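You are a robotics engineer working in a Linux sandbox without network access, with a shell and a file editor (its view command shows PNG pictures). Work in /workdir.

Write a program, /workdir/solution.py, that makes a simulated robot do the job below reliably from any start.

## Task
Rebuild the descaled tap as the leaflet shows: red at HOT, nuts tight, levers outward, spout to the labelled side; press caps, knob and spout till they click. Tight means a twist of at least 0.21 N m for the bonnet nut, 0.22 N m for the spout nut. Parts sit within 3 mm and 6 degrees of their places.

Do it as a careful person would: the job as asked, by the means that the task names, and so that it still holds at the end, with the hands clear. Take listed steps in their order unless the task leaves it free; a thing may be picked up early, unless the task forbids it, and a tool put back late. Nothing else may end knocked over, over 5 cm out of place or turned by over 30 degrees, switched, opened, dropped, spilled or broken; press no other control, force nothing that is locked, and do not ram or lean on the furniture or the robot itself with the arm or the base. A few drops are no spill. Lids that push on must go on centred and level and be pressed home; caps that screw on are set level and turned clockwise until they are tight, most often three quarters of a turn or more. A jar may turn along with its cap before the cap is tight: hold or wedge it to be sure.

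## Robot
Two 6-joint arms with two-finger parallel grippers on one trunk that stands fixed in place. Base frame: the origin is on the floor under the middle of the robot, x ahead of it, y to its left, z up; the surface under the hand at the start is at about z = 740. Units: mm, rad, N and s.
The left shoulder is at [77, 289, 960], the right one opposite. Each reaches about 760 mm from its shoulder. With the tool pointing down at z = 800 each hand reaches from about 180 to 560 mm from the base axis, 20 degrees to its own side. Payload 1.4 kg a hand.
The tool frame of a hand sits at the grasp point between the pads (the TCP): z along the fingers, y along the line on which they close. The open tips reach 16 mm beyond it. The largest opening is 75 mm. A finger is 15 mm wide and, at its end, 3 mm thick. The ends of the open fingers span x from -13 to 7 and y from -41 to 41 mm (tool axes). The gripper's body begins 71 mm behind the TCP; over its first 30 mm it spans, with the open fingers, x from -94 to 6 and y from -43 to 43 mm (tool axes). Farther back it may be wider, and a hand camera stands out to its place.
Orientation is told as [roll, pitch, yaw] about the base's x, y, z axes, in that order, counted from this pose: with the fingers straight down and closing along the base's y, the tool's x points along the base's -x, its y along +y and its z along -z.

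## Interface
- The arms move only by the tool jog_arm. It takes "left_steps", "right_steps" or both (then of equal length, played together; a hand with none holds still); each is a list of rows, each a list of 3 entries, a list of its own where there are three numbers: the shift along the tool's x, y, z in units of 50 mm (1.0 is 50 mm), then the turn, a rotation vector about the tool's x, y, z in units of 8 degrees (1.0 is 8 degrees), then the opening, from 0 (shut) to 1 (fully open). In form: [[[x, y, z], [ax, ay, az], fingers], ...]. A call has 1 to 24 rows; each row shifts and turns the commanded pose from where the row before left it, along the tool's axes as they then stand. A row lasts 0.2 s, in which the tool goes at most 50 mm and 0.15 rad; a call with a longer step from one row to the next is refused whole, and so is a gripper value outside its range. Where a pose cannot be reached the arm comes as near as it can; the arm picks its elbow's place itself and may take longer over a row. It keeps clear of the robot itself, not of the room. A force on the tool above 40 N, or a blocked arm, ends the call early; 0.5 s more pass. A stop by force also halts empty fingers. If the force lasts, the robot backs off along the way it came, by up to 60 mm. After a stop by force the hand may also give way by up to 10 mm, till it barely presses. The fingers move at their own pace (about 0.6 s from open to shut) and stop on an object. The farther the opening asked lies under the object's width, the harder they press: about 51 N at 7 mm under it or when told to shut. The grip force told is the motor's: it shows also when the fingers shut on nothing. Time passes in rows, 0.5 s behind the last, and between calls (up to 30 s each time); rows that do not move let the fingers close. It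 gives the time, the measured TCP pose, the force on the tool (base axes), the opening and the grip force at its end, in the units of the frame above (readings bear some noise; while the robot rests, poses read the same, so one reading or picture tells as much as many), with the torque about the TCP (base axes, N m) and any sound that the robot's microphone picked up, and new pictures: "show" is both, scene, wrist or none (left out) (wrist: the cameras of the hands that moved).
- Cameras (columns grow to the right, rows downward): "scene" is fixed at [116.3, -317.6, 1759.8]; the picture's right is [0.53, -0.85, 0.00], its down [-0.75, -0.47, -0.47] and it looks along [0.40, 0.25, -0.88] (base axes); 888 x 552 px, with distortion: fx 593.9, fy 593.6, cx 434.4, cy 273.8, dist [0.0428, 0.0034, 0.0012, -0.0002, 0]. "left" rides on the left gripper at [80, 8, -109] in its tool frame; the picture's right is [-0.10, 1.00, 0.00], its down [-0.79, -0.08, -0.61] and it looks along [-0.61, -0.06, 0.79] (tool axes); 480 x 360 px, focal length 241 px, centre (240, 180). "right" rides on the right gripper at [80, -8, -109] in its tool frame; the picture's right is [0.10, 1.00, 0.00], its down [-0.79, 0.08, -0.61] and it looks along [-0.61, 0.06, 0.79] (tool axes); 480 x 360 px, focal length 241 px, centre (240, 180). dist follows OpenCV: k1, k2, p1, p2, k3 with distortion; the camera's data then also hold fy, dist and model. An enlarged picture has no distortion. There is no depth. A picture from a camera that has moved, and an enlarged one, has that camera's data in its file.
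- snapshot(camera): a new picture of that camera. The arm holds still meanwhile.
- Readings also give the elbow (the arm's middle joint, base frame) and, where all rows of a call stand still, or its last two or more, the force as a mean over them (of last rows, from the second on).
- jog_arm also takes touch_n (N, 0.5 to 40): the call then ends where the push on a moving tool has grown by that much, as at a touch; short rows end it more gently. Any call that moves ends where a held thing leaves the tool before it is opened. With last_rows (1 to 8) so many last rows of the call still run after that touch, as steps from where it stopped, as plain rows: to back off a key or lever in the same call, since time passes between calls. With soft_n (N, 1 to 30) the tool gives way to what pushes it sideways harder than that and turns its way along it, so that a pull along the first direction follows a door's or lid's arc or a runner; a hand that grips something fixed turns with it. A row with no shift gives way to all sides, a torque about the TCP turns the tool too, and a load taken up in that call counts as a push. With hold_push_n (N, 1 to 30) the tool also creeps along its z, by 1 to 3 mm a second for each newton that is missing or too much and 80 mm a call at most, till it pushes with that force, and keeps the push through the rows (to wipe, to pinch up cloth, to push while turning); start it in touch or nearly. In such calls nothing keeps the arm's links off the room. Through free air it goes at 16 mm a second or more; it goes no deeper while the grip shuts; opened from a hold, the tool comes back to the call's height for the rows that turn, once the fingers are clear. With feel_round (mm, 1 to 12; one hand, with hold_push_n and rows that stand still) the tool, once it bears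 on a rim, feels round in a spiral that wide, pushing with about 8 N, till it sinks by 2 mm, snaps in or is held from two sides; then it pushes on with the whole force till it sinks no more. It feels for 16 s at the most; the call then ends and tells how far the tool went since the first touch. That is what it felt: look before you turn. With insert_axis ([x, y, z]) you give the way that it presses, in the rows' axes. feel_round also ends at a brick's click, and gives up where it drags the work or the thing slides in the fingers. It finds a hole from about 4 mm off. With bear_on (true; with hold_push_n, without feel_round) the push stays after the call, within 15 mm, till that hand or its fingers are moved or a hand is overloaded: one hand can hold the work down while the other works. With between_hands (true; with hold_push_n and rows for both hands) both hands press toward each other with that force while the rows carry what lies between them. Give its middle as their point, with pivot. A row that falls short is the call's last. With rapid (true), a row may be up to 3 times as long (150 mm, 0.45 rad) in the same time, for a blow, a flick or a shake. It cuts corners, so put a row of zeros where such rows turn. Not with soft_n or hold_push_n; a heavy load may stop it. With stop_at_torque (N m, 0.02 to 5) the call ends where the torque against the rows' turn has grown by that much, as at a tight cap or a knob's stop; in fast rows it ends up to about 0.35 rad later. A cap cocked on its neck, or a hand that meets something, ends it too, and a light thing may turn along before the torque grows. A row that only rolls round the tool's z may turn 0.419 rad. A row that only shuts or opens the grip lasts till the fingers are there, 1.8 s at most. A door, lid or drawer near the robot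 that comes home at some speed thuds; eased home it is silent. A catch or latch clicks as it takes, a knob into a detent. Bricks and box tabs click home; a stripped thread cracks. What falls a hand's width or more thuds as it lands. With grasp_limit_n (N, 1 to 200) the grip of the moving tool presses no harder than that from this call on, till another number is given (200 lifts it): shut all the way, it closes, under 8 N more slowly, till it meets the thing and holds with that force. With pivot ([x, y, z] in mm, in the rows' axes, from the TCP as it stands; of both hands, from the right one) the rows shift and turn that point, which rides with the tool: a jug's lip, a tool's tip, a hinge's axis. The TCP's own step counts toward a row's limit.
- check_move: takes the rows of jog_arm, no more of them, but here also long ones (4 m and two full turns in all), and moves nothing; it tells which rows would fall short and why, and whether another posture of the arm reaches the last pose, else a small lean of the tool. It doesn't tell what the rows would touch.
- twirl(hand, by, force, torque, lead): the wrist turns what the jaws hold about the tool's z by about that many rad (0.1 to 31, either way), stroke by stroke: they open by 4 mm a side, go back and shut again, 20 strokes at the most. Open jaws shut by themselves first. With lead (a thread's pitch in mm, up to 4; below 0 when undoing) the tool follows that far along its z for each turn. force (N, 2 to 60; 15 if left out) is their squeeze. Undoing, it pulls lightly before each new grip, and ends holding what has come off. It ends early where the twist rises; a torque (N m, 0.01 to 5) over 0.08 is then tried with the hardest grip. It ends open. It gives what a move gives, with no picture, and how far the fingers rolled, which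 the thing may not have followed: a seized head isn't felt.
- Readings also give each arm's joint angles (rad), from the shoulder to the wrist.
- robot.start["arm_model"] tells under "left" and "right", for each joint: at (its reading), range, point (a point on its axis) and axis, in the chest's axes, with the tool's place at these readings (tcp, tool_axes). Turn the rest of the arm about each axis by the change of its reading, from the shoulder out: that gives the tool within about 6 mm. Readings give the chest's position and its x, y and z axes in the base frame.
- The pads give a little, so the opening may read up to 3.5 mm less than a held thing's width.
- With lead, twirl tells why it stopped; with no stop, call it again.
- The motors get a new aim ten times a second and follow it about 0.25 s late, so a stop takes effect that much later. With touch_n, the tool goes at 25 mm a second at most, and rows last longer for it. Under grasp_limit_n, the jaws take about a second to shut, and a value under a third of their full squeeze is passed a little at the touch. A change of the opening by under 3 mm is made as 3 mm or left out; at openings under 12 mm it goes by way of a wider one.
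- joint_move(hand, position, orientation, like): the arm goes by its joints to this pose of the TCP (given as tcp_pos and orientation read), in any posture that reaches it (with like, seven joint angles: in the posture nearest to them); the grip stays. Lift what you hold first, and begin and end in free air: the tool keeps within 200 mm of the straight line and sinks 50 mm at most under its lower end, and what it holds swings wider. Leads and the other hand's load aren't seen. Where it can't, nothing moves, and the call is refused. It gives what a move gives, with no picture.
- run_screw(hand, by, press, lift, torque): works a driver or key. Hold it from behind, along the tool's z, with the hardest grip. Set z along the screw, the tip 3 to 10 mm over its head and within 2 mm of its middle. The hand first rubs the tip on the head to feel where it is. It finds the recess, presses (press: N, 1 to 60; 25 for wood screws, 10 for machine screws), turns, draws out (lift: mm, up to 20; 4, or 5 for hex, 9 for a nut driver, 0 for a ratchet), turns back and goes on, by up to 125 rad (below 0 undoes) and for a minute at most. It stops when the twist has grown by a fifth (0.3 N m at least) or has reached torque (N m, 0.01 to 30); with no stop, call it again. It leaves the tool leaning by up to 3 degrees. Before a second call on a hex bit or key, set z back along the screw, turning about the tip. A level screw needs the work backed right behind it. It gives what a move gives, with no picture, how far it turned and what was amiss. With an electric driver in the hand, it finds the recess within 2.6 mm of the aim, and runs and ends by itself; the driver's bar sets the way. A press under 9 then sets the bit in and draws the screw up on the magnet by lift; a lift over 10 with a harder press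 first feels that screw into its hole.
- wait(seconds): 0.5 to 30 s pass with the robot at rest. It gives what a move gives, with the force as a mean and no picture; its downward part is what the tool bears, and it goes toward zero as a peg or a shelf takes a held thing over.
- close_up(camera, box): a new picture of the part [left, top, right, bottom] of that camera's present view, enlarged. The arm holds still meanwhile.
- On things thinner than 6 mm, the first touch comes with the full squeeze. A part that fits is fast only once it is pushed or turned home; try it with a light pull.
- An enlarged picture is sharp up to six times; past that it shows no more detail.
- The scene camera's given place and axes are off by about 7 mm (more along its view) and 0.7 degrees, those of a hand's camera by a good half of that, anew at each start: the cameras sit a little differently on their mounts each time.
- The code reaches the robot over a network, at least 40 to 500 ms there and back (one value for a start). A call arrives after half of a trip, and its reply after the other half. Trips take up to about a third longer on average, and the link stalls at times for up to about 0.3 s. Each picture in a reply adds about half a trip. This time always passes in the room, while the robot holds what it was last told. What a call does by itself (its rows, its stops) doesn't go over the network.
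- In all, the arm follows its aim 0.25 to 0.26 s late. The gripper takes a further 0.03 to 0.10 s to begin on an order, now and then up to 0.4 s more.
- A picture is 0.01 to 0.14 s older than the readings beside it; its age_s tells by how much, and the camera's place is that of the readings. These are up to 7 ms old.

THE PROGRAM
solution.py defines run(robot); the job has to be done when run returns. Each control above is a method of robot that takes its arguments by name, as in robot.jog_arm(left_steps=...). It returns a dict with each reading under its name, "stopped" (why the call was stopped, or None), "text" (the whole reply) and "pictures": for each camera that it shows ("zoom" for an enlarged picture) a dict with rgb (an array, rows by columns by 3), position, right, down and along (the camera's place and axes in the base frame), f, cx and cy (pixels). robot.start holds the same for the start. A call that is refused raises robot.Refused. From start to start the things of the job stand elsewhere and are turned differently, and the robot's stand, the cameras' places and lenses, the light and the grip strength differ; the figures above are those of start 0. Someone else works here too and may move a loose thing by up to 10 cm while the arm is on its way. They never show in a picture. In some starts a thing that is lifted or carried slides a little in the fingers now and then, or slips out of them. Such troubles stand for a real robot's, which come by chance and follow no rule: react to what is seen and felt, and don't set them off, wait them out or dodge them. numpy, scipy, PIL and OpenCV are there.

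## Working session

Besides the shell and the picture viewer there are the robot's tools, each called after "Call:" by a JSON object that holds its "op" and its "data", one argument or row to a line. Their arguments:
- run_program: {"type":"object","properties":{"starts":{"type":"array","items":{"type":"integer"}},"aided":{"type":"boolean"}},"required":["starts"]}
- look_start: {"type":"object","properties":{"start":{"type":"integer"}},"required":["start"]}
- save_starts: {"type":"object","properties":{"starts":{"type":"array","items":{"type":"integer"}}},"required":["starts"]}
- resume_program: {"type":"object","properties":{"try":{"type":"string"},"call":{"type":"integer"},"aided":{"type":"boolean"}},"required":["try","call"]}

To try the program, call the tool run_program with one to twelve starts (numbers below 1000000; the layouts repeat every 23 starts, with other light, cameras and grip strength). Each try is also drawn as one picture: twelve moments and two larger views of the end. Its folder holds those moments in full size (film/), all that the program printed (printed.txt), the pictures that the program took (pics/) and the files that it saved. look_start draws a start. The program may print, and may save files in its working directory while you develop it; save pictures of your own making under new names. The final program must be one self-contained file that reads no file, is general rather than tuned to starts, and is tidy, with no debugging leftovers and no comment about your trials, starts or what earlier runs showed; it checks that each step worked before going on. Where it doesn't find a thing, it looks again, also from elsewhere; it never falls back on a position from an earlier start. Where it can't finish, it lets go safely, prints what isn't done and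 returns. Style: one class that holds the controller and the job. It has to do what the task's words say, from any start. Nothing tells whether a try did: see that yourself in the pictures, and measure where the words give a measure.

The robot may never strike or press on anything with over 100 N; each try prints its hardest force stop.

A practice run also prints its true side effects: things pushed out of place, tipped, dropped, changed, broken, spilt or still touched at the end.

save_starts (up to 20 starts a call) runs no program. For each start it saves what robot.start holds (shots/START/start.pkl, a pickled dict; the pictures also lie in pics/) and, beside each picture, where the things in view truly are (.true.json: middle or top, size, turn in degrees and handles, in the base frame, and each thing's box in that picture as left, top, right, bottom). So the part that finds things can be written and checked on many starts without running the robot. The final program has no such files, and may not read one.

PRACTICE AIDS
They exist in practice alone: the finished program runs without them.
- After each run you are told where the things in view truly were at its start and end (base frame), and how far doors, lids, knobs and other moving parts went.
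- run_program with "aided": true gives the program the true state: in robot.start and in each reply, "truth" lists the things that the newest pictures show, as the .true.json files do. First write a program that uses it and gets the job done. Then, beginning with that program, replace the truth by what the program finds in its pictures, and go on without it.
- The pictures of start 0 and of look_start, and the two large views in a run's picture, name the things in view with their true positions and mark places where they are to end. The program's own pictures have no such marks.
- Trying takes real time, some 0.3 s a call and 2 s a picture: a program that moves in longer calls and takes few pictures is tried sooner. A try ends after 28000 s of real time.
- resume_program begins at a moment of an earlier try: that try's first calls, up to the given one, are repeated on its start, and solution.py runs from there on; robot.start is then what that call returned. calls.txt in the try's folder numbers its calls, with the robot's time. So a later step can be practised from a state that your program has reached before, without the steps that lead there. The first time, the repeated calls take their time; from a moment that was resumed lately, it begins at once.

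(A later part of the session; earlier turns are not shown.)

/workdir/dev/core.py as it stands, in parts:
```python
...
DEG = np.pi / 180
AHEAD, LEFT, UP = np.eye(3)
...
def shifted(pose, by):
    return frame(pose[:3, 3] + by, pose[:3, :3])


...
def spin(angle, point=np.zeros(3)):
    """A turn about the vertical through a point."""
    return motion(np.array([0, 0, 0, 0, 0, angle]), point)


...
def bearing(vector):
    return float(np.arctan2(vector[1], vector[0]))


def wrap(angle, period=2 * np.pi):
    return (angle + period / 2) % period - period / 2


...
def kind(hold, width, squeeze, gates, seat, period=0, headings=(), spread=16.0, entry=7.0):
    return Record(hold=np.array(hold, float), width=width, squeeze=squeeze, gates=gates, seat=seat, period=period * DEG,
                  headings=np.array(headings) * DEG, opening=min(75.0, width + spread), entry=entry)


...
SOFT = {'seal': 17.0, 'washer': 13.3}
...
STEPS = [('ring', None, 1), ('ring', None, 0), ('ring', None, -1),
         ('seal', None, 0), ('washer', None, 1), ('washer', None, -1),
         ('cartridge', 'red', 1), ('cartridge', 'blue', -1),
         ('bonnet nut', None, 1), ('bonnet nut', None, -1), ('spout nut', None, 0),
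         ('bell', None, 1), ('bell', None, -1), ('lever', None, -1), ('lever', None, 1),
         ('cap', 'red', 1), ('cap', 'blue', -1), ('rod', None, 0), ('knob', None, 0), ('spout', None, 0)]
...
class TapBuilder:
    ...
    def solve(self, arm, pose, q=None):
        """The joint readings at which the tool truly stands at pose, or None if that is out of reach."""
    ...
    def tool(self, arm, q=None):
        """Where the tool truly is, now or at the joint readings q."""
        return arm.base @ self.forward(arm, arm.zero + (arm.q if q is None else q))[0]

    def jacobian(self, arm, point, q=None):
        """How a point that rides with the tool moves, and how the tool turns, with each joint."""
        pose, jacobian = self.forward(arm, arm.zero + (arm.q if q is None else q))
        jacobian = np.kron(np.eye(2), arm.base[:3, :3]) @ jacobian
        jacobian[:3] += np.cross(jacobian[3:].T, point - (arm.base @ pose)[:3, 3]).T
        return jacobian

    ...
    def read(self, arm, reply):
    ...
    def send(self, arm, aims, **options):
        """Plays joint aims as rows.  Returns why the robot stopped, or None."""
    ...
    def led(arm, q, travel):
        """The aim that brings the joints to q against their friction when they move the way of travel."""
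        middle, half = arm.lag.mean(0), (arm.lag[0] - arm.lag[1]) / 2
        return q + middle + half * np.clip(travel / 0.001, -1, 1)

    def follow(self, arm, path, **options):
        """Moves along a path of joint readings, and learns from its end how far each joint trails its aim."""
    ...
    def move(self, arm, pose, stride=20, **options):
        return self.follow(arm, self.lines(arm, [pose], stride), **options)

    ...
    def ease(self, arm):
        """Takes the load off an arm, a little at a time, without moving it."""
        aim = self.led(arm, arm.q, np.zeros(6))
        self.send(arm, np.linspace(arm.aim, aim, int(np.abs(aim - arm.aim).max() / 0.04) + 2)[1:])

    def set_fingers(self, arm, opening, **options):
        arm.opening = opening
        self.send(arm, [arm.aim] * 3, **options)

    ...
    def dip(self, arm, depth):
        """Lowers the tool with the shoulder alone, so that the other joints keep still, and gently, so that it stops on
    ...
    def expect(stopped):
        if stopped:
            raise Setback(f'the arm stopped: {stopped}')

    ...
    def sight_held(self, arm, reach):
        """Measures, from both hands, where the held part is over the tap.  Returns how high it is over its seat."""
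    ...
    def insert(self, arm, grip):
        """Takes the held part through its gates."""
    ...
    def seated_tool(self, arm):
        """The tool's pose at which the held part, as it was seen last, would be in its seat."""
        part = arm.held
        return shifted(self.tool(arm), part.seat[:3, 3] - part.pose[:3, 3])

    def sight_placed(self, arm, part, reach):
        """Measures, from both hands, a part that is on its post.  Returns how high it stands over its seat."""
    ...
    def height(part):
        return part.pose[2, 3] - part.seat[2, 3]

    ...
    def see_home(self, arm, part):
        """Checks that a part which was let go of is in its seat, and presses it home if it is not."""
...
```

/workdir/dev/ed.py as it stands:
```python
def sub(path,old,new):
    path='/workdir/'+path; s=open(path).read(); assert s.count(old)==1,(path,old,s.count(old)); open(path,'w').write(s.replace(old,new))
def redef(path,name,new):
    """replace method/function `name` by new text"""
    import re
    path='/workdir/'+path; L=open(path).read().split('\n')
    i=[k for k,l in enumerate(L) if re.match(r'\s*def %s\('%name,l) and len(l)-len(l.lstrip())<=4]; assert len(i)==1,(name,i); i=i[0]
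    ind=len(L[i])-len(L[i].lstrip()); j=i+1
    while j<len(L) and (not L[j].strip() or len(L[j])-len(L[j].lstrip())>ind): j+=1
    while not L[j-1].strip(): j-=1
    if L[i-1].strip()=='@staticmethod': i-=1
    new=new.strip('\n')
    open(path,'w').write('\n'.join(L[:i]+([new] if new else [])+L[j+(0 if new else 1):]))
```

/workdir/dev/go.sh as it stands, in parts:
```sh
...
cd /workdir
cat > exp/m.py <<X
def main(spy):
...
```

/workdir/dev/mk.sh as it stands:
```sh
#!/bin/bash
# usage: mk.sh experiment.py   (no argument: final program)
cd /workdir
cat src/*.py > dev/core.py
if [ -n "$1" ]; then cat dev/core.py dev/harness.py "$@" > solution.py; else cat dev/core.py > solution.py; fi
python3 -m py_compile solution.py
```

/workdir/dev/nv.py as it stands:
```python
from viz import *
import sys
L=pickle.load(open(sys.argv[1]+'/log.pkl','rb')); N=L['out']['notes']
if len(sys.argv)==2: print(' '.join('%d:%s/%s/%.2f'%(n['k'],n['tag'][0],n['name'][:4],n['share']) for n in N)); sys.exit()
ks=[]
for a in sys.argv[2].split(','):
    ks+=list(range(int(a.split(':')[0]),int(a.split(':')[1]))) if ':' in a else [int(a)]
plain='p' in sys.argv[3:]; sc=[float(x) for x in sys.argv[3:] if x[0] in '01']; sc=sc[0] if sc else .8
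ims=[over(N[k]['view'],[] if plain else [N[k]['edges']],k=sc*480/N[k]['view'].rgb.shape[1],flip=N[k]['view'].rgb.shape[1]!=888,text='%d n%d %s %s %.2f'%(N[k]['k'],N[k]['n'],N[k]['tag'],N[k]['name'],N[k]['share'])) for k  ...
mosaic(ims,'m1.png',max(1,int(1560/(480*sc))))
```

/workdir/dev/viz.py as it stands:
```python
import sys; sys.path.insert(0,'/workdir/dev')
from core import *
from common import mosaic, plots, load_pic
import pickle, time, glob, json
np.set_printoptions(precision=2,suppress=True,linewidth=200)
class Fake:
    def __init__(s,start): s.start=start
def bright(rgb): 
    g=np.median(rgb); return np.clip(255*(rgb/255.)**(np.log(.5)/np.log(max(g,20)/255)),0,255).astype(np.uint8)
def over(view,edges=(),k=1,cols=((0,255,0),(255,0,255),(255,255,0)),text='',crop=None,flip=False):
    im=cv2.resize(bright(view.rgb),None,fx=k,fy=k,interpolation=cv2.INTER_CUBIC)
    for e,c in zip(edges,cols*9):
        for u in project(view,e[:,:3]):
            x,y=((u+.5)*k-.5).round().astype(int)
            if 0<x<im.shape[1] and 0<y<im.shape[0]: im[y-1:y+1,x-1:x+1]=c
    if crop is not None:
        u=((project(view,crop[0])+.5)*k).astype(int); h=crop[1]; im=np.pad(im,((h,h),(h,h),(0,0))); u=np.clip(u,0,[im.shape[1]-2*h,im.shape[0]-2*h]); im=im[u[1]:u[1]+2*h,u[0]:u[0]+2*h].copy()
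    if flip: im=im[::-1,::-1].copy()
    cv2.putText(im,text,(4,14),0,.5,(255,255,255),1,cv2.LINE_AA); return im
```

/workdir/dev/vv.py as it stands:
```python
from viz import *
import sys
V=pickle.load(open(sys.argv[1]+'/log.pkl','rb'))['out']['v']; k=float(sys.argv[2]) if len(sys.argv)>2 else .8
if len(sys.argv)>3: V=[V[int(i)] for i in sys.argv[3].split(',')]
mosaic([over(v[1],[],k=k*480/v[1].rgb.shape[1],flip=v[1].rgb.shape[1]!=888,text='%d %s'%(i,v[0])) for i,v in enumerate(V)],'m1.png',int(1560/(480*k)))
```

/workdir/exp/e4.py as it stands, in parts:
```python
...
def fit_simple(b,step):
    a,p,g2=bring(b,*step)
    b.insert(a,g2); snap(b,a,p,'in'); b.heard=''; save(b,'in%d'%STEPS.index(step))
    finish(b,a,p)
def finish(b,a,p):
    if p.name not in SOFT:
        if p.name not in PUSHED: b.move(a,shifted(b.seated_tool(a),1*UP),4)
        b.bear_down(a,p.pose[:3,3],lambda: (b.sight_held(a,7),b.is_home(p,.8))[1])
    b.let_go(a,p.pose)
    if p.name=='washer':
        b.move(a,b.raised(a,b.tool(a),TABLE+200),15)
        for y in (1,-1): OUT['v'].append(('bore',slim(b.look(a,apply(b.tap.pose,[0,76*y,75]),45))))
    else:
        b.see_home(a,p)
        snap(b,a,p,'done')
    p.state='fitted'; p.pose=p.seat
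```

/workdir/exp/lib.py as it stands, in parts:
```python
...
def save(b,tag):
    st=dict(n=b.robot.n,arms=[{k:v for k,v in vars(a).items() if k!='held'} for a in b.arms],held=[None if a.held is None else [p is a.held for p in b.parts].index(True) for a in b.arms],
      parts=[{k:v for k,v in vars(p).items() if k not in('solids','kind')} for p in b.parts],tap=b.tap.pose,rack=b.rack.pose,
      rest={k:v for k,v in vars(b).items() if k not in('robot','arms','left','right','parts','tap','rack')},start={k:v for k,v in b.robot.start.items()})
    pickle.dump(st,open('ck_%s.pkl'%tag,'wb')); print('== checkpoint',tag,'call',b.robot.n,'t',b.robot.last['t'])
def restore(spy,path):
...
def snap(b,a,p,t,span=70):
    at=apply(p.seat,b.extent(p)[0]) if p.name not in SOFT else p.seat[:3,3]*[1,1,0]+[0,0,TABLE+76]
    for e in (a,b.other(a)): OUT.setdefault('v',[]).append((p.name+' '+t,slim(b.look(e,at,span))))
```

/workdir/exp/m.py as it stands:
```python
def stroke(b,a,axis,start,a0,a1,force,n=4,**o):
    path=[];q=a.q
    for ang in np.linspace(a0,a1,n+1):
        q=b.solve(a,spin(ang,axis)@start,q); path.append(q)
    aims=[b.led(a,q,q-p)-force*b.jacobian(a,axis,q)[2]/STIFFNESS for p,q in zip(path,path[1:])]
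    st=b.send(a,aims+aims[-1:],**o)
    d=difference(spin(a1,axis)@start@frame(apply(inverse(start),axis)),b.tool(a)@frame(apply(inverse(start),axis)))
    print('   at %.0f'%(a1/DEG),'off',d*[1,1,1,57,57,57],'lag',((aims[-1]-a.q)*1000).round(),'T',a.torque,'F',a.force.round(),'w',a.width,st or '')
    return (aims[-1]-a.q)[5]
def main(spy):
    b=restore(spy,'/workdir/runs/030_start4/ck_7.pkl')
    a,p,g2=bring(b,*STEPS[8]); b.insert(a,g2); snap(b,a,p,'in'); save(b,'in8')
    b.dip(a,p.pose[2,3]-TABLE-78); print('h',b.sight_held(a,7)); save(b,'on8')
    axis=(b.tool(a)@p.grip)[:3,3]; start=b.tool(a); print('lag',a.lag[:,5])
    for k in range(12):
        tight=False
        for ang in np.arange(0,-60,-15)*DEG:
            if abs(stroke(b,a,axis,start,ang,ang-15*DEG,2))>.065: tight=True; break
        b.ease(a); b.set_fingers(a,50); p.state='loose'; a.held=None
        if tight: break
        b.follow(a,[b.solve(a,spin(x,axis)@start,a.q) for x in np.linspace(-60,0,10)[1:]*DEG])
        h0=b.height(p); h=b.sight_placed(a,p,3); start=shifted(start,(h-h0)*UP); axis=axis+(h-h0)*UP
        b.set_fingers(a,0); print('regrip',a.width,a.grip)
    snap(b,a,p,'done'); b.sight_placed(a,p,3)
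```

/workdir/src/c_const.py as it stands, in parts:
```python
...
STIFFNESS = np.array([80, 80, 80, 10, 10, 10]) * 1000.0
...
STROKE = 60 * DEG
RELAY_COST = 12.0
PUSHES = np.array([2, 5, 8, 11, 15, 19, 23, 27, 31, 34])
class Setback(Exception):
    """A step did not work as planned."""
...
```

Call:
{"op": "resume_program", "data": {
  "try": "030_start4",
  "call": 569
}}

```text
start 4: the program ran to its end; ended at 1392 s after 205 calls; force stops 0; side effects: tap nut cold is still touched; picture: runs/031_start4/film.png
truly, at the start (base frame, mm): trim ring middle [406.0, -224.0, 744.0], turned -99.0 degrees; trim ring middle [378.0, -322.0, 744.0], turned -89.0 degrees; trim ring middle [421.0, -468.0, 744.0], turned -68.0 degrees; seat washer middle [407.0, 106.0, 745.0], turned -110.0 degrees; red cartridge middle [585.0, 220.0, 791.0], turned -90.0 degrees; valve bell middle [456.0, -318.0, 761.0], turned -94.0 degrees; tap lever middle [654.0, -234.0, 746.0], turned -107.0 degrees; seat washer middle [395.0, 159.0, 745.0], turned -57.0 degrees; blue cartridge middle [585.0, 275.0, 791.0], turned -90.0 degrees; valve bell middle [466.0, -394.0, 761.0], turned -99.0 degrees; tap lever middle [647.0, -447.0, 746.0], turned -127.0 degrees; spout seal middle [421.0, 46.0, 745.0], turned -59.0 degrees; lift rod middle [585.0, 165.0, 785.0], turned -90.0 degrees; bonnet nut middle [490.0, 169.0, 747.0], turned -106.0 degrees; red index cap middle [553.0, -404.0, 746.0], turned -92.0 degrees; bonnet nut middle [437.0, 271.0, 747.0], turned -120.0 degrees
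truly, at the end (base frame, mm): trim ring middle [519.0, -101.0, 794.0], turned -101.0 degrees; trim ring middle [519.0, -24.0, 794.0], turned -54.0 degrees; trim ring middle [520.0, -176.0, 794.0], turned -29.0 degrees; seat washer middle [520.0, -177.0, 801.0], turned -141.0 degrees; red cartridge middle [520.0, -24.0, 834.0], turned -118.0 degrees; valve bell middle [456.0, -318.0, 761.0], turned -94.0 degrees; tap lever middle [654.0, -234.0, 746.0], turned -107.0 degrees; blue cartridge middle [521.0, -176.0, 834.0], turned -133.0 degrees; valve bell middle [466.0, -394.0, 761.0], turned -99.0 degrees; tap lever middle [647.0, -447.0, 746.0], turned -127.0 degrees; spout seal middle [520.0, -100.0, 811.0], turned -84.0 degrees; lift rod middle [585.0, 165.0, 785.0], turned -90.0 degrees; bonnet nut middle [490.0, 169.0, 747.0], turned -106.0 degrees; red index cap middle [553.0, -404.0, 746.0], turned -92.0 degrees; bonnet nut middle [520.0, -24.0, 822.0], turned -90.0 degrees; blue index cap middle [533.0, -327.0, 746.0], turned -83.0 degrees
.48 -59.94] [0.99]
regrip 31.1 36.2
   at -15 off [ 1.01  2.67  2.82  0.55 -0.19  0.62] lag [  5. -24.  32.  -5.  30.  22.] T [ 0.02 -0.14  0.05] F [3. 3. 4.] w 31.1 
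   at -30 off [ 0.79  2.67  3.11  0.44 -0.02  0.49] lag [  4. -26.  38. -11.  27.  19.] T [ 0.12 -0.19  0.06] F [1. 1. 2.] w 31.1 
   at -45 off [-0.23  2.18  0.68  0.48  0.22  0.72] lag [ 5. 36. -6. 33. 30. 23.] T [ 0.01 -0.22  0.08] F [-6. -3.  2.] w 31.1 
   at -60 off [-0.34  2.1   0.87  0.46  0.25  0.79] lag [ 5. 37. -7. 32. 29. 25.] T [-0.06  0.16  0.07] F [-3. -3.  2.] w 31.1 
    placed [  0.43   0.44   1.74   0.5   -0.57 -60.18] [0.91]
regrip 31.4 36.1
   at -15 off [ 1.87  2.43  1.99 -0.02 -0.27  0.76] lag [  2. -32.  45. -14.  22.  26.] T [-0.09 -0.23  0.1 ] F [3. 3. 3.] w 31.4 
   at -30 off [ 2.2   1.89  1.99  0.26 -0.48  0.83] lag [  5. -25.  30.   1.  24.  28.] T [-0.29  0.    0.09] F [4. 4. 3.] w 31.4 
   at -45 off [ 1.19  1.43 -0.11  0.1  -0.11  0.86] lag [ 5. 33. -4. 36. 23. 29.] T [-0.29  0.05  0.06] F [-3. -2.  1.] w 31.4 
   at -60 off [0.68 1.48 0.   0.12 0.08 0.7 ] lag [ 5. 32. -2. 31. 22. 26.] T [ 0.   -0.22  0.11] F [-6. -3.  2.] w 31.4 
    placed [  0.39   0.64   1.42   0.79  -0.88 -60.27] [0.91]
regrip 31.4 36.0
   at -15 off [ 1.57  3.3   3.43  0.45 -0.29  0.75] lag [  3. -26.  39.  -9.  28.  24.] T [ 0.   -0.25  0.1 ] F [4. 3. 3.] w 31.4 
   at -30 off [ 2.12  2.53  3.6   0.52 -0.42  0.67] lag [  5. -23.  33.  -2.  27.  24.] T [-0.2   0.05  0.07] F [4. 3. 3.] w 31.4 
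   at -45 off [0.7  2.4  1.73 0.34 0.27 0.65] lag [ 5. 31.  9. 21. 28. 23.] T [-0.15  0.08  0.09] F [-3. -1.  4.] w 31.4 
   at -60 off [0.75 1.87 1.62 0.48 0.1  0.85] lag [ 7. 37. -4. 32. 29. 28.] T [-0.14  0.13  0.08] F [-5. -4.  3.] w 31.4 
    placed [  0.41   0.47   1.29   0.67  -0.8  -60.22] [0.94]
regrip 31.4 36.6
   at -15 off [ 0.75  3.    2.    0.41 -0.15  0.67] lag [  3. -27.  34.  -6.  28.  22.] T [ 0.   -0.18  0.08] F [3. 3. 2.] w 31.4 
   at -30 off [1.15 2.21 1.94 0.25 0.21 0.72] lag [  5. -33.  47. -18.  29.  25.] T [-0.01 -0.17  0.09] F [3. 3. 2.] w 31.4 
   at -45 off [-0.18  2.23  0.01  0.31  0.26  0.73] lag [ 4. 32. -1. 30. 28. 23.] T [-0.15  0.13  0.09] F [-4. -2.  2.] w 31.4 
   at -60 off [-0.12  1.74 -0.11  0.31  0.62  0.77] lag [ 7. 28.  8. 20. 30. 26.] T [-0.06 -0.07  0.08] F [-5. -4.  1.] w 31.4 
    placed [  0.39   0.73   0.82   0.53  -0.86 -60.14] [0.89]
regrip 31.4 36.3
    placed [  0.19   0.54   0.95   1.05  -0.54 -60.37] [0.9]
calls 774 sim t 1390.3 real 340 cpu 30
```

```bash
cd /workdir && head -70 runs/031_start4/printed.txt | grep -v "dip lead" | cut -c1-150;  grep placed runs/031_start4/printed.txt; python3 dev/vv.py runs/031_start4 0.64
```

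```text
## bonnet nut 1 left relay tilt 14
    take 40 [424.11 268.04 739.29] [-3.91 -4.36 42.45  0.07  0.42  0.97]
    take 14 [424.21 268.78 739.16] [ 1.83 -1.68 16.77 -0.01 -0.46  0.22]
    take 3 [424.31 268.59 739.14] [ 1.76  0.22  5.46  0.06 -0.52  0.21]
    settled [ 0.52 -0.14 -0.36  0.09 -0.06 -0.15]
    width 31.4 36.8
## bonnet nut 1 right  tilt 26
    take 40 [380.02  50.7  741.48] [-5.29 -4.21 34.65 -0.15  0.76  0.9 ]
    take 14 [380.2   51.18 742.25] [-0.08 -0.96 13.26  0.    0.07 -0.12]
    take 3 [379.69  51.81 741.99] [-1.07 -2.12  3.31 -0.23  0.27 -0.11]
    settled [-0.74 -1.02  0.66  0.24  0.54 -0.18]
    width 31.4 35.4
    held cam [-2.15 -0.04 -2.52] grip change [ 0.33  0.29  1.77  0.38 -0.09 -1.23] 0.95
    line_up 120 h 15.0 [  3.71   1.78 -11.01   0.45   0.4    0.03]
    held cam [-1.81 -1.39 -1.78] grip change [ 0.55  1.5  -1.    0.18 -0.09  0.67] 0.94
    line_up 120 h 2.7 [ 0.07  0.15 -0.    0.53  0.21  0.03]
    held cam [-1.04 -0.03 -2.1 ] grip change [-0.47 -1.26  0.81 -0.29  0.17 -0.32] 0.94
    gate 120 sunk 11.6 at -8.5 [-1.03 -1.09  0.   -1.8   0.32 -0.  ]
    line_up 90 h 21.5 [  1.95   1.64 -17.47   1.33  -1.13   0.01]
    held cam [-0.96  0.78 -3.34] grip change [-0.13 -0.97  0.69 -0.06 -0.45 -0.78] 0.86
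    line_up 90 h 2.9 [ 0.73  1.45 -0.    0.97  0.23  0.01]
    held cam [-1.09  1.2  -3.36] grip change [ 0.04  0.07  0.01  0.14 -0.16 -0.03] 0.84
    line_up 90 h 3.4 [ 0.43 -0.17 -0.    0.4   0.44  0.01]
    held cam [-0.65  0.22 -1.68] grip change [ 0.2   0.95 -0.7  -0.02  0.34  0.64] 0.92
    gate 90 sunk 14.0 at -9.6 [-0.53  0.1   0.   -1.07 -0.01 -0.  ]
== checkpoint in8 call 645 t 1191.6
    held cam [-0.68  0.66 -1.3 ] grip change [ 0.2   0.31  0.01  1.33 -1.18  0.09] 0.98
h 4.212972604143943
== checkpoint on8 call 650 t 1198.0
lag [ 0.01 -0.01]
   at -15 off [-0.41  1.3   1.66  0.06 -0.33  0.68] lag [  2. -19.  19.   0.  22.  24.] T [-0.2  -0.03  0.08] F [4. 3. 2.] w 31.4 
   at -30 off [-0.44  1.57  1.71 -0.14 -0.12  0.72] lag [  1. -24.  30.  -9.  19.  24.] T [-0.01 -0.23  0.09] F [3. 3. 1.] w 31.4 
   at -45 off [-1.81  1.23 -0.14 -0.06  0.05  0.79] lag [  2.  41. -17.  37.  20.  25.] T [-0.11 -0.08  0.08] F [-3. -2.  1.] w 31.4 
   at -60 off [-2.16  1.93 -0.28  0.03 -0.11  0.65] lag [ -0.  44. -25.  43.  17.  21.] T [-0.09 -0.03  0.03] F [-5. -3.  1.] w 31.4 
    placed [  0.46   0.23   4.19   0.56  -0.48 -60.46] [0.99]
regrip 31.1 36.3
   at -15 off [ 0.61  1.15  3.76  0.27 -0.52  1.01] lag [  4. -16.  21.  -0.  26.  31.] T [-0.13 -0.19  0.1 ] F [3. 4. 3.] w 31.1 
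   at -30 off [-0.04  1.46  3.98  0.12 -0.44  0.91] lag [  3. -15.  22.  -2.  22.  28.] T [-0.09 -0.16  0.11] F [3. 2. 2.] w 31.1 
   at -45 off [-0.94  1.36  1.84  0.02 -0.13  0.77] lag [  2.  43. -14.  35.  20.  25.] T [-0.07 -0.2   0.06] F [-5. -3.  1.] w 31.1 
   at -60 off [-1.18  1.58  1.68 -0.01 -0.    0.72] lag [  2.  41. -11.  31.  18.  24.] T [-0.19  0.16  0.09] F [-3. -3.  2.] w 31.1 
    placed [  0.37   0.45   3.6    0.71  -0.69 -60.11] [0.93]
regrip 31.4 36.4
   at -15 off [ 0.35  1.73  3.09  0.11 -0.46  0.68] lag [  2. -19.  24.  -2.  21.  24.] T [-0.21 -0.04  0.07] F [4. 3. 4.] w 31.4 
   at -30 off [ 0.09  1.53  3.38  0.01 -0.3   0.94] lag [  2. -20.  28.  -7.  22.  29.] T [-0.11 -0.26  0.13] F [3. 3. 4.] w 31.4 
   at -45 off [-1.1   1.14  1.36 -0.03 -0.03  0.72] lag [  2.  41. -13.  33.  20.  24.] T [-0.2  -0.03  0.09] F [-5. -2.  2.] w 31.4 
   at -60 off [-1.51  2.1   1.2   0.03 -0.03  0.7 ] lag [  0.  41. -14.  34.  18.  22.] T [-0.12  0.01  0.07] F [-4. -3.  2.] w 31.4 
    placed [  0.41   0.3    3.49   0.66  -0.49 -60.27] [0.97]
regrip 31.4 35.1
   at -15 off [ 0.1   1.76  2.39  0.2  -0.36  0.78] lag [  3. -19.  23.  -1.  24.  26.] T [-0.01 -0.26  0.1 ] F [2. 3. 3.] w 31.4 
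   at -30 off [-0.01  1.9   2.65  0.14 -0.31  0.76] lag [  2. -20.  25.  -2.  22.  25.] T [-0.05 -0.24  0.1 ] F [4. 2. 3.] w 31.4 
   at -45 off [-1.19  1.48  0.42 -0.04  0.29  0.81] lag [ 3. 35. -3. 26. 24. 25.] T [-0.02 -0.16  0.06] F [-4. -1.  2.] w 31.4 
   at -60 off [-1.36  1.83  0.19 -0.06  0.45  0.66] lag [ 2. 31.  3. 20. 22. 22.] T [ 0.01 -0.21  0.1 ] F [-6. -3.  2.] w 31.4 
    placed [  0.43   0.43   3.11   0.82  -0.58 -60.31] [0.99]
regrip 31.4 35.6
   at -15 off [ 0.13  1.56  2.97  0.23 -0.49  0.83] lag [  3. -16.  19.   2.  24.  27.] T [-0.04 -0.22  0.08] F [4. 3. 3.] w 31.4 
   at -30 off [-0.18  1.21  2.92  0.01 -0.04  0.91] lag [  4. -23.  33. -12.  24.  28.] T [-0.08 -0.25  0.07] F [2. 2. 2.] w 31.4 
   at -45 off [-1.56  1.69  1.19 -0.03  0.36  0.69] lag [ 2. 35. -0. 21. 23. 22.] T [-0.08 -0.06  0.06] F [-5. -2.  2.] w 31.4 
   at -60 off [-1.43  1.7   1.21  0.09  0.06  0.93] lag [  2.  42. -15.  35.  22.  27.] T [-0.18  0.15  0.09] F [-3. -2.  2.] w 31.4 
    placed [  0.43   0.4    2.95   0.77  -0.51 -59.96] [1.]
regrip 31.1 36.4
   at -15 off [ 0.26  1.76  3.24  0.03 -0.16  0.85] lag [  3. -25.  36. -14.  24.  27.] T [-0.11 -0.15  0.07] F [4. 3. 3.] w 31.1 
   at -30 off [ 0.45  1.38  3.23  0.07 -0.1   0.64] lag [  4. -24.  35. -13.  23.  24.] T [-0.23  0.09  0.06] F [5. 3. 3.] w 31.1 
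   at -45 off [-0.97  1.34  1.21  0.05  0.53  0.9 ] lag [ 5. 32.  5. 17. 28. 27.] T [-0.13  0.01  0.13] F [-5. -2.  3.] w 31.1 
   at -60 off [-1.15  1.86  1.19  0.25  0.4   0.85] lag [ 4. 36. -3. 25. 27. 26.] T [-0.19  0.17  0.07] F [-4. -3.  1.] w 31.1 
    placed [  0.46   0.23   4.19   0.56  -0.48 -60.46] [0.99]
    placed [  0.37   0.45   3.6    0.71  -0.69 -60.11] [0.93]
    placed [  0.41   0.3    3.49   0.66  -0.49 -60.27] [0.97]
    placed [  0.43   0.43   3.11   0.82  -0.58 -60.31] [0.99]
    placed [  0.43   0.4    2.95   0.77  -0.51 -59.96] [1.]
    placed [  0.43   0.33   2.67   0.79  -0.5  -59.86] [0.98]
    placed [  0.41   0.29   2.49   0.69  -0.65 -60.01] [0.99]
    placed [  0.44   0.26   2.32   0.59  -0.48 -59.94] [0.99]
    placed [  0.43   0.44   1.74   0.5   -0.57 -60.18] [0.91]
    placed [  0.39   0.64   1.42   0.79  -0.88 -60.27] [0.91]
    placed [  0.41   0.47   1.29   0.67  -0.8  -60.22] [0.94]
    placed [  0.39   0.73   0.82   0.53  -0.86 -60.14] [0.89]
    placed [  0.19   0.54   0.95   1.05  -0.54 -60.37] [0.9]
```

View /workdir/m1.png

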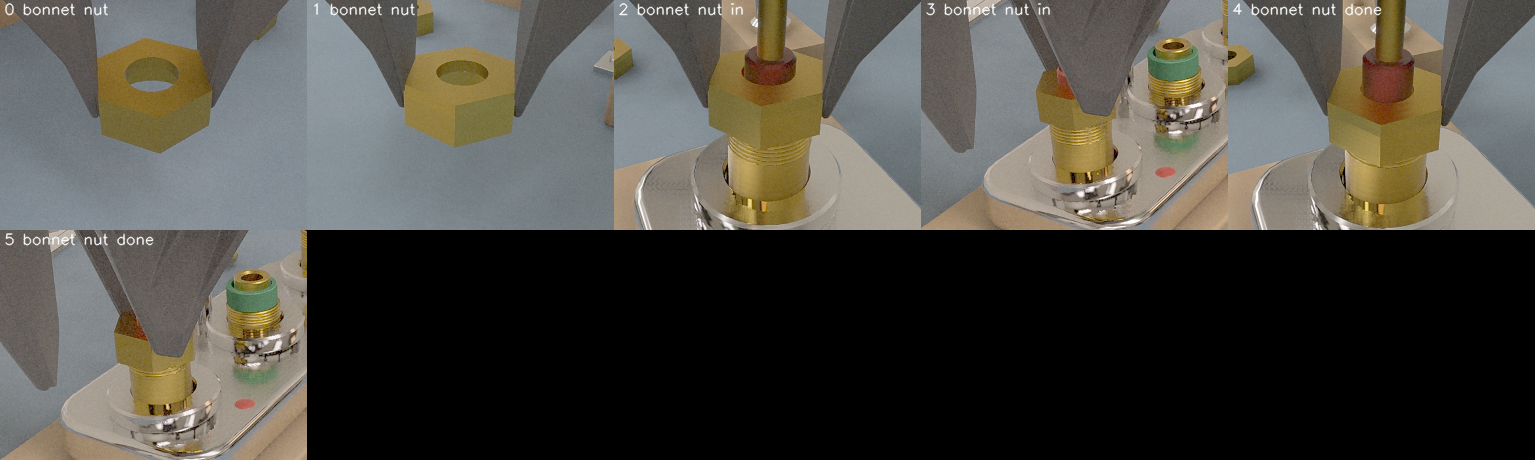

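```bash
cd /workdir && python3 - <<'E'
s=open('exp/m.py').read(); s=s[:s.index('def main')]
s+='''def main(spy):
    b=restore(spy,'/workdir/runs/031_start4/ck_on8.pkl'); a=b.right; p=a.held; a.in_step=False; spy.n=774
    print('h',b.sight_held(a,7))
    axis=(b.tool(a)@p.grip)[:3,3]; start=b.tool(a); tight=False
    for k in range(8):
        ang=0
        while ang>-59*DEG:
            step=(2 if tight else 7.5)*DEG
            lag=abs(stroke(b,a,axis,start,ang,ang-step,1,2)); ang-=step
            if lag>.034 and not tight: tight=True; save(b,'snug')
            if lag>.16: break
        b.ease(a); b.set_fingers(a,50); p.state='loose'; a.held=None
        if lag>.16: break
        b.follow(a,[b.solve(a,spin(x,axis)@start,a.q) for x in np.linspace(-60,0,10)[1:]*DEG])
        h=b.sight_placed(a,p,3); save(b,'r%d'%k)
        b.set_fingers(a,0); print('regrip',a.width,a.grip)
    snap(b,a,p,'done'); b.sight_placed(a,p,3)
'''
s=s.replace("'off',d*[1,1,1,57,57,57],'lag',((aims[-1]-a.q)*1000).round(),'T',a.torque,'F',a.force.round()","'off %.1f'%(d[5]*57),'lag %.0f'%((aims[-1]-a.q)[5]*1000),'T',a.torque")
open('exp/m.py','w').write(s)
E
dev/mk.sh exp/lib.py exp/e4.py exp/m.py
```

```text
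(no output)
```

Call:
{"op": "resume_program", "data": {
  "try": "031_start4",
  "call": 774
}}

```text
start 4: the program ran to its end; ended at 1563 s after 123 calls; force stops 0; side effects: none; picture: runs/032_start4/film.png
truly, at the start (base frame, mm): trim ring middle [406.0, -224.0, 744.0], turned -99.0 degrees; trim ring middle [378.0, -322.0, 744.0], turned -89.0 degrees; trim ring middle [421.0, -468.0, 744.0], turned -68.0 degrees; seat washer middle [407.0, 106.0, 745.0], turned -110.0 degrees; red cartridge middle [585.0, 220.0, 791.0], turned -90.0 degrees; valve bell middle [456.0, -318.0, 761.0], turned -94.0 degrees; tap lever middle [654.0, -234.0, 746.0], turned -107.0 degrees; seat washer middle [395.0, 159.0, 745.0], turned -57.0 degrees; blue cartridge middle [585.0, 275.0, 791.0], turned -90.0 degrees; valve bell middle [466.0, -394.0, 761.0], turned -99.0 degrees; tap lever middle [647.0, -447.0, 746.0], turned -127.0 degrees; spout seal middle [421.0, 46.0, 745.0], turned -59.0 degrees; lift rod middle [585.0, 165.0, 785.0], turned -90.0 degrees; bonnet nut middle [490.0, 169.0, 747.0], turned -106.0 degrees; red index cap middle [553.0, -404.0, 746.0], turned -92.0 degrees; bonnet nut middle [437.0, 271.0, 747.0], turned -120.0 degrees
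truly, at the end (base frame, mm): trim ring middle [519.0, -101.0, 794.0], turned -101.0 degrees; trim ring middle [519.0, -24.0, 794.0], turned -54.0 degrees; trim ring middle [520.0, -176.0, 794.0], turned -29.0 degrees; red cartridge middle [520.0, -24.0, 833.0], turned -124.0 degrees; valve bell middle [456.0, -318.0, 761.0], turned -94.0 degrees; tap lever middle [654.0, -234.0, 746.0], turned -107.0 degrees; blue cartridge middle [521.0, -176.0, 834.0], turned -133.0 degrees; valve bell middle [466.0, -394.0, 761.0], turned -99.0 degrees; tap lever middle [647.0, -447.0, 746.0], turned -127.0 degrees; spout seal middle [520.0, -100.0, 811.0], turned -84.0 degrees; lift rod middle [585.0, 165.0, 785.0], turned -90.0 degrees; bonnet nut middle [490.0, 169.0, 747.0], turned -106.0 degrees; red index cap middle [553.0, -404.0, 746.0], turned -92.0 degrees; bonnet nut middle [520.0, -24.0, 821.0], turned -115.0 degrees; blue index cap middle [533.0, -327.0, 746.0], turned -83.0 degrees; spout nut middle [521.0, -477.0, 760.0], turned -102.0 degrees
g call 855 t 1504.7
    placed [  0.66   0.12  -0.17   0.39  -0.09 -57.45] [1.]
== checkpoint r5 call 860 t 1510.3
regrip 31.4 36.8
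   at -2 off 2.5 lag 56 T [-0.09  0.07  0.47] w 31.4 
   at -4 off 3.1 lag 67 T [-0.02 -0.08  0.56] w 31.4 
   at -6 off 3.7 lag 75 T [ 0.02 -0.09  0.62] w 31.4 
   at -8 off 4.0 lag 82 T [ 0.08 -0.05  0.68] w 31.4 
   at -10 off 4.4 lag 90 T [ 0.   -0.09  0.77] w 31.4 
   at -12 off 4.7 lag 94 T [-0.01 -0.06  0.83] w 31.4 
   at -14 off 4.8 lag 96 T [-0.02  0.02  0.84] w 31.4 
   at -16 off 5.0 lag 97 T [-0.02  0.    0.86] w 31.8 
   at -18 off 5.0 lag 98 T [0.   0.03 0.93] w 31.8 
   at -20 off 5.2 lag 102 T [0.02 0.05 0.91] w 31.8 
   at -22 off 5.3 lag 103 T [0.   0.06 0.9 ] w 32.2 
   at -24 off 5.0 lag 97 T [-0.05  0.04  0.86] w 32.6 
   at -26 off 4.8 lag 94 T [-0.06  0.04  0.86] w 32.6 
   at -28 off 5.1 lag 100 T [0.05 0.06 0.89] w 32.6 
   at -30 off 5.1 lag 98 T [0.02 0.02 0.85] w 32.9 
   at -32 off 5.1 lag 97 T [-0.02  0.03  0.89] w 32.9 
   at -34 off 5.0 lag 95 T [-0.02  0.06  0.89] w 33.3 
   at -36 off 4.8 lag 93 T [0.   0.07 0.84] w 33.3 
   at -38 off 5.1 lag 97 T [0.09 0.05 0.91] w 33.7 
   at -40 off 4.6 lag 89 T [0.07 0.05 0.84] w 33.7 
   at -42 off 4.8 lag 92 T [0.04 0.01 0.85] w 33.7 
   at -44 off 4.4 lag 84 T [0.13 0.07 0.82] w 34.0 
   at -46 off 4.2 lag 83 T [0.15 0.03 0.77] w 34.0 
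   at -48 off 4.0 lag 79 T [0.09 0.   0.69] w 34.0 
   at -50 off 3.5 lag 70 T [0.11 0.05 0.65] w 34.0 
   at -52 off 3.1 lag 66 T [0.09 0.   0.57] w 34.0 
   [888] jog_arm stopped in row 3 (right hand): the held thing left the tool; the commanded pose is now the measured one ['stopped in row 3 (right hand): the held thing left the tool; the commanded pose is now the measured one']
   at -54 off -0.7 lag 10 T [ 0.   -0.03  0.09] w 4.1 stopped in row 3 (right hand): the held thing left the tool; the commanded pose is now the measured one
   at -56 off 0.6 lag 32 T [-0.06  0.06  0.25] w 4.1 
   at -58 off 0.6 lag 34 T [-0.06  0.15  0.26] w 4.1 
   at -60 off 0.5 lag 32 T [-0.03  0.13  0.24] w 4.1 
    placed [ 0.72  1.02 -0.31  2.09 -0.78 -1.95] [0.5  0.52]
Traceback (most recent call last):
  File "solution.py", line 1534, in run
    try: main(spy)
         ~~~~^^^^^
  File "solution.py", line 1615, in main
    h=b.sight_placed(a,p,3); save(b,'r%d'%k)
  File "solution.py", line 1436, in sight_placed
    raise Setback('it is not on its post')
<run_path>.Setback: it is not on its post
calls 897 sim t 1562.5 real 198 cpu 7
```

```bash
cd /workdir && cut -c1-100 runs/032_start4/printed.txt | awk '/placed|checkpoint/ || NR>38' | head -64; python3 dev/nv.py runs/032_start4 | tail -c 200
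```

```text
    placed [  0.35   0.68   0.62   0.54  -0.78 -59.43] [0.9]
== checkpoint r0 call 790 t 1410.8
    placed [  0.39   0.6    0.44   0.63  -0.83 -59.73] [0.9]
== checkpoint r1 call 804 t 1430.4
    placed [  0.39   0.59   0.2    0.67  -0.75 -59.69] [0.91]
== checkpoint r2 call 818 t 1450.3
   at -30 off 0.8 lag 25 T [-0.01 -0.14  0.07] w 31.1 
   at -37 off 0.7 lag 22 T [ 0.03 -0.2   0.08] w 31.1 
   at -45 off 0.6 lag 20 T [-0.02 -0.08  0.08] w 31.1 
   at -52 off 0.8 lag 24 T [-0.12  0.11  0.08] w 31.1 
   at -60 off 1.0 lag 29 T [-0.16  0.14  0.06] w 31.1 
    placed [  0.47   0.42   0.02   0.63  -0.68 -59.71] [0.96]
== checkpoint r3 call 832 t 1470.2
regrip 31.1 36.1
   at -7 off 1.0 lag 31 T [-0.18 -0.22  0.06] w 31.1 
   at -15 off 0.7 lag 24 T [-0.08 -0.14  0.09] w 31.1 
   at -22 off 0.8 lag 25 T [-0.22  0.1   0.06] w 31.1 
   at -30 off 0.9 lag 27 T [-0.06 -0.11  0.12] w 31.1 
   at -37 off 0.8 lag 25 T [ 0.06 -0.18  0.07] w 31.1 
   at -45 off 0.8 lag 24 T [-0.09  0.09  0.1 ] w 31.1 
   at -52 off 0.6 lag 21 T [-0.13  0.12  0.07] w 31.1 
   at -60 off 0.9 lag 25 T [-0.13  0.17  0.1 ] w 31.1 
    placed [  0.62   0.25  -0.08   0.65  -0.28 -59.62] [0.99]
== checkpoint r4 call 846 t 1490.2
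regrip 31.1 36.5
   at -7 off 0.6 lag 22 T [-0.1   0.13  0.12] w 31.1 
   at -15 off 0.9 lag 26 T [-0.07 -0.13  0.06] w 31.1 
   at -22 off 0.7 lag 24 T [-0.09 -0.12  0.09] w 31.1 
   at -30 off 1.1 lag 30 T [-0.07 -0.1   0.11] w 31.1 
   at -37 off 1.1 lag 30 T [ 0.02 -0.18  0.07] w 31.1 
   at -45 off 0.9 lag 28 T [-0.16  0.    0.11] w 31.1 
   at -52 off 1.3 lag 34 T [-0.06 -0.02  0.17] w 31.1 
   at -60 off 2.6 lag 57 T [ 0.02 -0.01  0.48] w 31.1 
== checkpoint snug call 855 t 1504.7
    placed [  0.66   0.12  -0.17   0.39  -0.09 -57.45] [1.]
== checkpoint r5 call 860 t 1510.3
regrip 31.4 36.8
   at -2 off 2.5 lag 56 T [-0.09  0.07  0.47] w 31.4 
   at -4 off 3.1 lag 67 T [-0.02 -0.08  0.56] w 31.4 
   at -6 off 3.7 lag 75 T [ 0.02 -0.09  0.62] w 31.4 
   at -8 off 4.0 lag 82 T [ 0.08 -0.05  0.68] w 31.4 
   at -10 off 4.4 lag 90 T [ 0.   -0.09  0.77] w 31.4 
   at -12 off 4.7 lag 94 T [-0.01 -0.06  0.83] w 31.4 
   at -14 off 4.8 lag 96 T [-0.02  0.02  0.84] w 31.4 
   at -16 off 5.0 lag 97 T [-0.02  0.    0.86] w 31.8 
   at -18 off 5.0 lag 98 T [0.   0.03 0.93] w 31.8 
   at -20 off 5.2 lag 102 T [0.02 0.05 0.91] w 31.8 
   at -22 off 5.3 lag 103 T [0.   0.06 0.9 ] w 32.2 
   at -24 off 5.0 lag 97 T [-0.05  0.04  0.86] w 32.6 
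   at -26 off 4.8 lag 94 T [-0.06  0.04  0.86] w 32.6 
   at -28 off 5.1 lag 100 T [0.05 0.06 0.89] w 32.6 
   at -30 off 5.1 lag 98 T [0.02 0.02 0.85] w 32.9 
   at -32 off 5.1 lag 97 T [-0.02  0.03  0.89] w 32.9 
   at -34 off 5.0 lag 95 T [-0.02  0.06  0.89] w 33.3 
   at -36 off 4.8 lag 93 T [0.   0.07 0.84] w 33.3 
   at -38 off 5.1 lag 97 T [0.09 0.05 0.91] w 33.7 
   at -40 off 4.6 lag 89 T [0.07 0.05 0.84] w 33.7 
   at -42 off 4.8 lag 92 T [0.04 0.01 0.85] w 33.7 
   at -44 off 4.4 lag 84 T [0.13 0.07 0.82] w 34.0 
   at -46 off 4.2 lag 83 T [0.15 0.03 0.77] w 34.0 
   at -48 off 4.0 lag 79 T [0.09 0.   0.69] w 34.0 
   at -50 off 3.5 lag 70 T [0.11 0.05 0.65] w 34.0 
   at -52 off 3.1 lag 66 T [0.09 0.   0.57] w 34.0 
   [888] jog_arm stopped in row 3 (right hand): the held thing left the tool; the commanded pose is 
0.85 21:r/cart/0.90 22:m/bonn/0.99 23:m/bonn/0.99 24:r/cart/0.87 25:r/cart/0.91 26:m/bonn/1.00 27:m/bonn/1.00 28:r/cart/0.92 29:r/cart/0.90 30:m/bonn/0.50 31:m/bonn/0.50 32:m/bonn/0.52 33:m/bonn/0.52
```

```bash
cd /workdir && cat > src/q_screw.py <<'E'

    # -------------------------------------------------------------------------------------------------------- screwing

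    def arc(self, arm, pose, axis, start, end):
        """Joint readings that take the tool clockwise round an axis, between two angles from a pose."""
        path = [arm.q]
        for angle in np.linspace(start, end, int(abs(end - start) / (4 * DEG)) + 2):
            path.append(self.solve(arm, spin(-angle, axis) @ pose, path[-1]))
            if path[-1] is None:
                raise Setback('a pose is out of reach')
        return path[1:]

    def twist(self, arm, pose, axis, start, end, **options):
        """Turns a nut between two angles, bearing lightly on it.  Returns whether the torque stopped it."""
        path = self.arc(arm, pose, axis, start, end)
        aims = [self.led(arm, q, q - before) - 2 * self.jacobian(arm, axis, q)[2] / STIFFNESS for before, q in zip(path, path[1:])]
        stopped = self.send(arm, aims + aims[-1:], **options)
        print('    twist %.0f %.0f' % (start / DEG, end / DEG), arm.torque[2], arm.width, stopped or '')  # DEV
        if stopped and 'torque' not in stopped:
            self.expect(stopped)
        return bool(stopped)

    def screw(self, arm, part, pose, angle):
        """Turns the gripped nut, stroke by stroke, till it is tight.  Strokes start with the tool at pose; this one has
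        got to angle."""
        axis, idle, heights = (self.tool(arm) @ part.grip)[:3, 3], [], [self.height(part)]
        for stroke in range(1, 61):
            stopped = self.twist(arm, pose, axis, angle, STROKE, stop_at_torque=0.25)
            if stopped:
                angle = wrap(bearing(pose[:3, 1]) - bearing(self.tool(arm)[:3, 1]))
            else:
                angle = STROKE
                idle.append(arm.torque[2])
            friction = np.median(idle[:5]) if idle else 0.15
            while arm.torque[2] - friction < TIGHT and angle < STROKE:
                self.twist(arm, pose, axis, angle, angle + 3 * DEG)
                angle += 3 * DEG
            tight = arm.torque[2] - friction >= TIGHT
            self.ease(arm)
            self.set_fingers(arm, part.kind.opening + 2)
            part.state, arm.held = 'loose', None
            if tight:
                print(f'{part.name}: tight')  # DEV
                return
            self.expect(self.follow(arm, self.arc(arm, shifted(pose, -2 * UP), axis, angle, 0)[::2] + self.arc(arm, shifted(pose, -2 * UP), axis, 0, 0)[:1]))
            if stroke % 4 == 1:
                heights.append(self.sight_placed(arm, part, 0))
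                pose, axis = shifted(pose, (heights[-1] - heights[-2]) * UP), axis + (heights[-1] - heights[-2]) * UP
                if len(heights) > 5 and heights[-1] > max(heights[-4] - 0.5, 1.0):
                    raise Setback('it does not take the thread')
            self.set_fingers(arm, 0, grasp_limit_n=part.kind.squeeze)
            angle = 0
        raise Setback('it does not get tight')
E
python3 - <<'E'
import sys; sys.path.insert(0,'/workdir/dev')
from ed import *
sub('src/c_const.py',"RELAY_COST =","TIGHT = 0.4\nRELAY_COST =")
sub('exp/e4.py','''    if p.name not in SOFT:
''','''    if 'nut' in p.name:
        b.move(a,shifted(b.seated_tool(a),7*UP),4) if b.height(p)>12 else 0
        b.sight_held(a,7); b.dip(a,b.height(p)-3); print('h',b.sight_held(a,7)); b.screw(a,p,b.tool(a),0)
        b.move(a,shifted(b.tool(a),40*UP),7); b.see_home(a,p); snap(b,a,p,'done'); p.state='fitted'; p.pose=p.seat; return
    if p.name not in SOFT:
''')
E
cat > exp/m.py <<'E'
def main(spy):
    b=restore(spy,'/workdir/runs/031_start4/ck_in8.pkl'); a=b.right; finish(b,a,a.held); save(b,'8')
    for i in range(9,11):
        fit_simple(b,STEPS[i]); save(b,str(i))
E
dev/mk.sh exp/lib.py exp/e4.py exp/m.py
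```

```text
(no output)
```

Call:
{"op": "resume_program", "data": {
  "try": "031_start4",
  "call": 645
}}

```text
start 4: the program ran to its end; ended at 2204 s after 490 calls; force stops 0; side effects: none; picture: runs/033_start4/film.png
truly, at the start (base frame, mm): trim ring middle [406.0, -224.0, 744.0], turned -99.0 degrees; trim ring middle [378.0, -322.0, 744.0], turned -89.0 degrees; trim ring middle [421.0, -468.0, 744.0], turned -68.0 degrees; seat washer middle [407.0, 106.0, 745.0], turned -110.0 degrees; red cartridge middle [585.0, 220.0, 791.0], turned -90.0 degrees; valve bell middle [456.0, -318.0, 761.0], turned -94.0 degrees; tap lever middle [654.0, -234.0, 746.0], turned -107.0 degrees; seat washer middle [395.0, 159.0, 745.0], turned -57.0 degrees; blue cartridge middle [585.0, 275.0, 791.0], turned -90.0 degrees; valve bell middle [466.0, -394.0, 761.0], turned -99.0 degrees; tap lever middle [647.0, -447.0, 746.0], turned -127.0 degrees; spout seal middle [421.0, 46.0, 745.0], turned -59.0 degrees; lift rod middle [585.0, 165.0, 785.0], turned -90.0 degrees; bonnet nut middle [490.0, 169.0, 747.0], turned -106.0 degrees; red index cap middle [553.0, -404.0, 746.0], turned -92.0 degrees; bonnet nut middle [437.0, 271.0, 747.0], turned -120.0 degrees
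truly, at the end (base frame, mm): trim ring middle [519.0, -101.0, 794.0], turned -101.0 degrees; trim ring middle [519.0, -24.0, 794.0], turned -54.0 degrees; trim ring middle [520.0, -176.0, 794.0], turned -29.0 degrees; red cartridge middle [520.0, -24.0, 833.0], turned -118.0 degrees; valve bell middle [456.0, -318.0, 761.0], turned -94.0 degrees; tap lever middle [654.0, -234.0, 746.0], turned -107.0 degrees; blue cartridge middle [520.0, -176.0, 833.0], turned -134.0 degrees; valve bell middle [466.0, -394.0, 761.0], turned -99.0 degrees; tap lever middle [647.0, -447.0, 746.0], turned -127.0 degrees; spout seal middle [520.0, -100.0, 811.0], turned -84.0 degrees; lift rod middle [585.0, 165.0, 785.0], turned -90.0 degrees; bonnet nut middle [520.0, -176.0, 821.0], turned -44.0 degrees; red index cap middle [553.0, -404.0, 746.0], turned -92.0 degrees; bonnet nut middle [520.0, -24.0, 821.0], turned -90.0 degrees; blue index cap middle [533.0, -327.0, 746.0], turned -83.0 degrees; spout nut middle [520.0, -100.0, 818.0], turned -36.0 degrees
 -0.63 -2.26] grip change [ 0.01 -0.08 -0.01 -0.19 -0.04  0.  ] 0.79
    line_up 76 h 2.9 [ 0.41  1.43 -0.    0.5  -0.79 -0.04]
    held cam [-0.89 -0.32 -2.32] grip change [ 0.    0.08  0.    0.14  0.05 -0.  ] 0.80
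    line_up 76 h 0.6 [ 1.25 -0.62  3.42 -0.19 -1.43  0.08]
    held cam [-0.13 -1.21 -2.03] grip change [-0.05 -0.15  0.08 -0.16 -0.06  0.  ] 0.80
    line_up 76 h 2.8 [-0.75  1.07 -0.    0.66 -1.15 -0.05]
    held cam [-0.28 -1.11 -2.  ] grip change [ 0.08  0.02 -0.07 -0.06 -0.    0.  ] 0.82
    line_up 76 h 2.7 [-0.09 -0.23 -0.    0.39 -1.33  0.04]
      dip lead 27 left 6.8 [0.7 0.3 1. ]
      dip lead 34 left 5.0 [-2.5 -1.4  1.5]
      dip lead 39 left 3.8 [-1.1 -0.3  1.6]
      dip lead 43 left -8.2 [-3.9 -1.6  2.1]
    held cam [ 0.51 -0.81 -0.15] grip change [ 0.85  0.54 -0.09  1.26 -2.56  0.  ] 0.80
    gate 76 sunk 17.9 at -13.4 [ 0.28  0.4   0.    0.12 -0.12  0.  ]
== checkpoint in10 call 1025 t 1950.0
    held cam [ 0.52 -0.78 -0.16] grip change [-0.    0.02  0.04  0.06 -0.04 -0.  ] 0.81
    held cam [ 0.51 -0.79 -0.2 ] grip change [-0.01  0.    0.01  0.05  0.04 -0.  ] 0.79
h 3.581666538496961
    twist 0 60 0.09 34.4 
    placed [ 0.36  0.41  3.14  0.46 -0.32 57.09] [0.84 0.82]
    twist 0 60 0.07 34.4 
    twist 0 60 0.11 34.4 
    twist 0 60 0.03 34.4 
    twist 0 60 0.08 34.4 
    placed [ 0.29  0.27  2.31  0.37  0.1  -0.  ] [0.82 0.83]
    twist 0 60 0.09 34.4 
    twist 0 60 0.12 34.4 
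    twist 0 60 0.07 34.4 
    twist 0 60 0.1 34.4 
    placed [ 0.39  0.5   1.2   0.59 -0.15  0.  ] [0.84 0.85]
    twist 0 60 0.11 34.4 
    twist 0 60 0.06 34.4 
    twist 0 60 0.08 34.4 
    twist 0 60 0.03 34.4 
    placed [ 0.02  0.07  0.28 -0.03  0.27 -0.  ] [0.84 0.86]
    twist 0 60 0.1 34.4 
    twist 0 60 0.05 34.4 
    twist 0 60 0.08 34.4 
    twist 0 60 0.04 34.8 
    placed [ 0.35  0.51 -0.87  0.49 -0.13  0.  ] [0.81 0.82]
   [1125] jog_arm stopped in row 15 (right hand): the torque grew by the amount asked; the commanded pose is now the measured one ['stopped in row 15 (right hand): the torque grew by the amount asked; the commanded pose is now the measured one']
    twist 0 60 -0.13 34.4 stopped in row 15 (right hand): the torque grew by the amount asked; the commanded pose is now the measured one
    twist 55 58 0.44 34.4 
    twist 58 61 0.6 34.8 
spout nut: tight
    placed [-0.05  0.41 -0.79  0.2  -0.14 -0.  ] [0.83 0.83 0.83 0.83 0.83 0.83 0.47 0.43]
== checkpoint 10 call 1135 t 2201.5
calls 1135 sim t 2201.5 real 964 cpu 50
```

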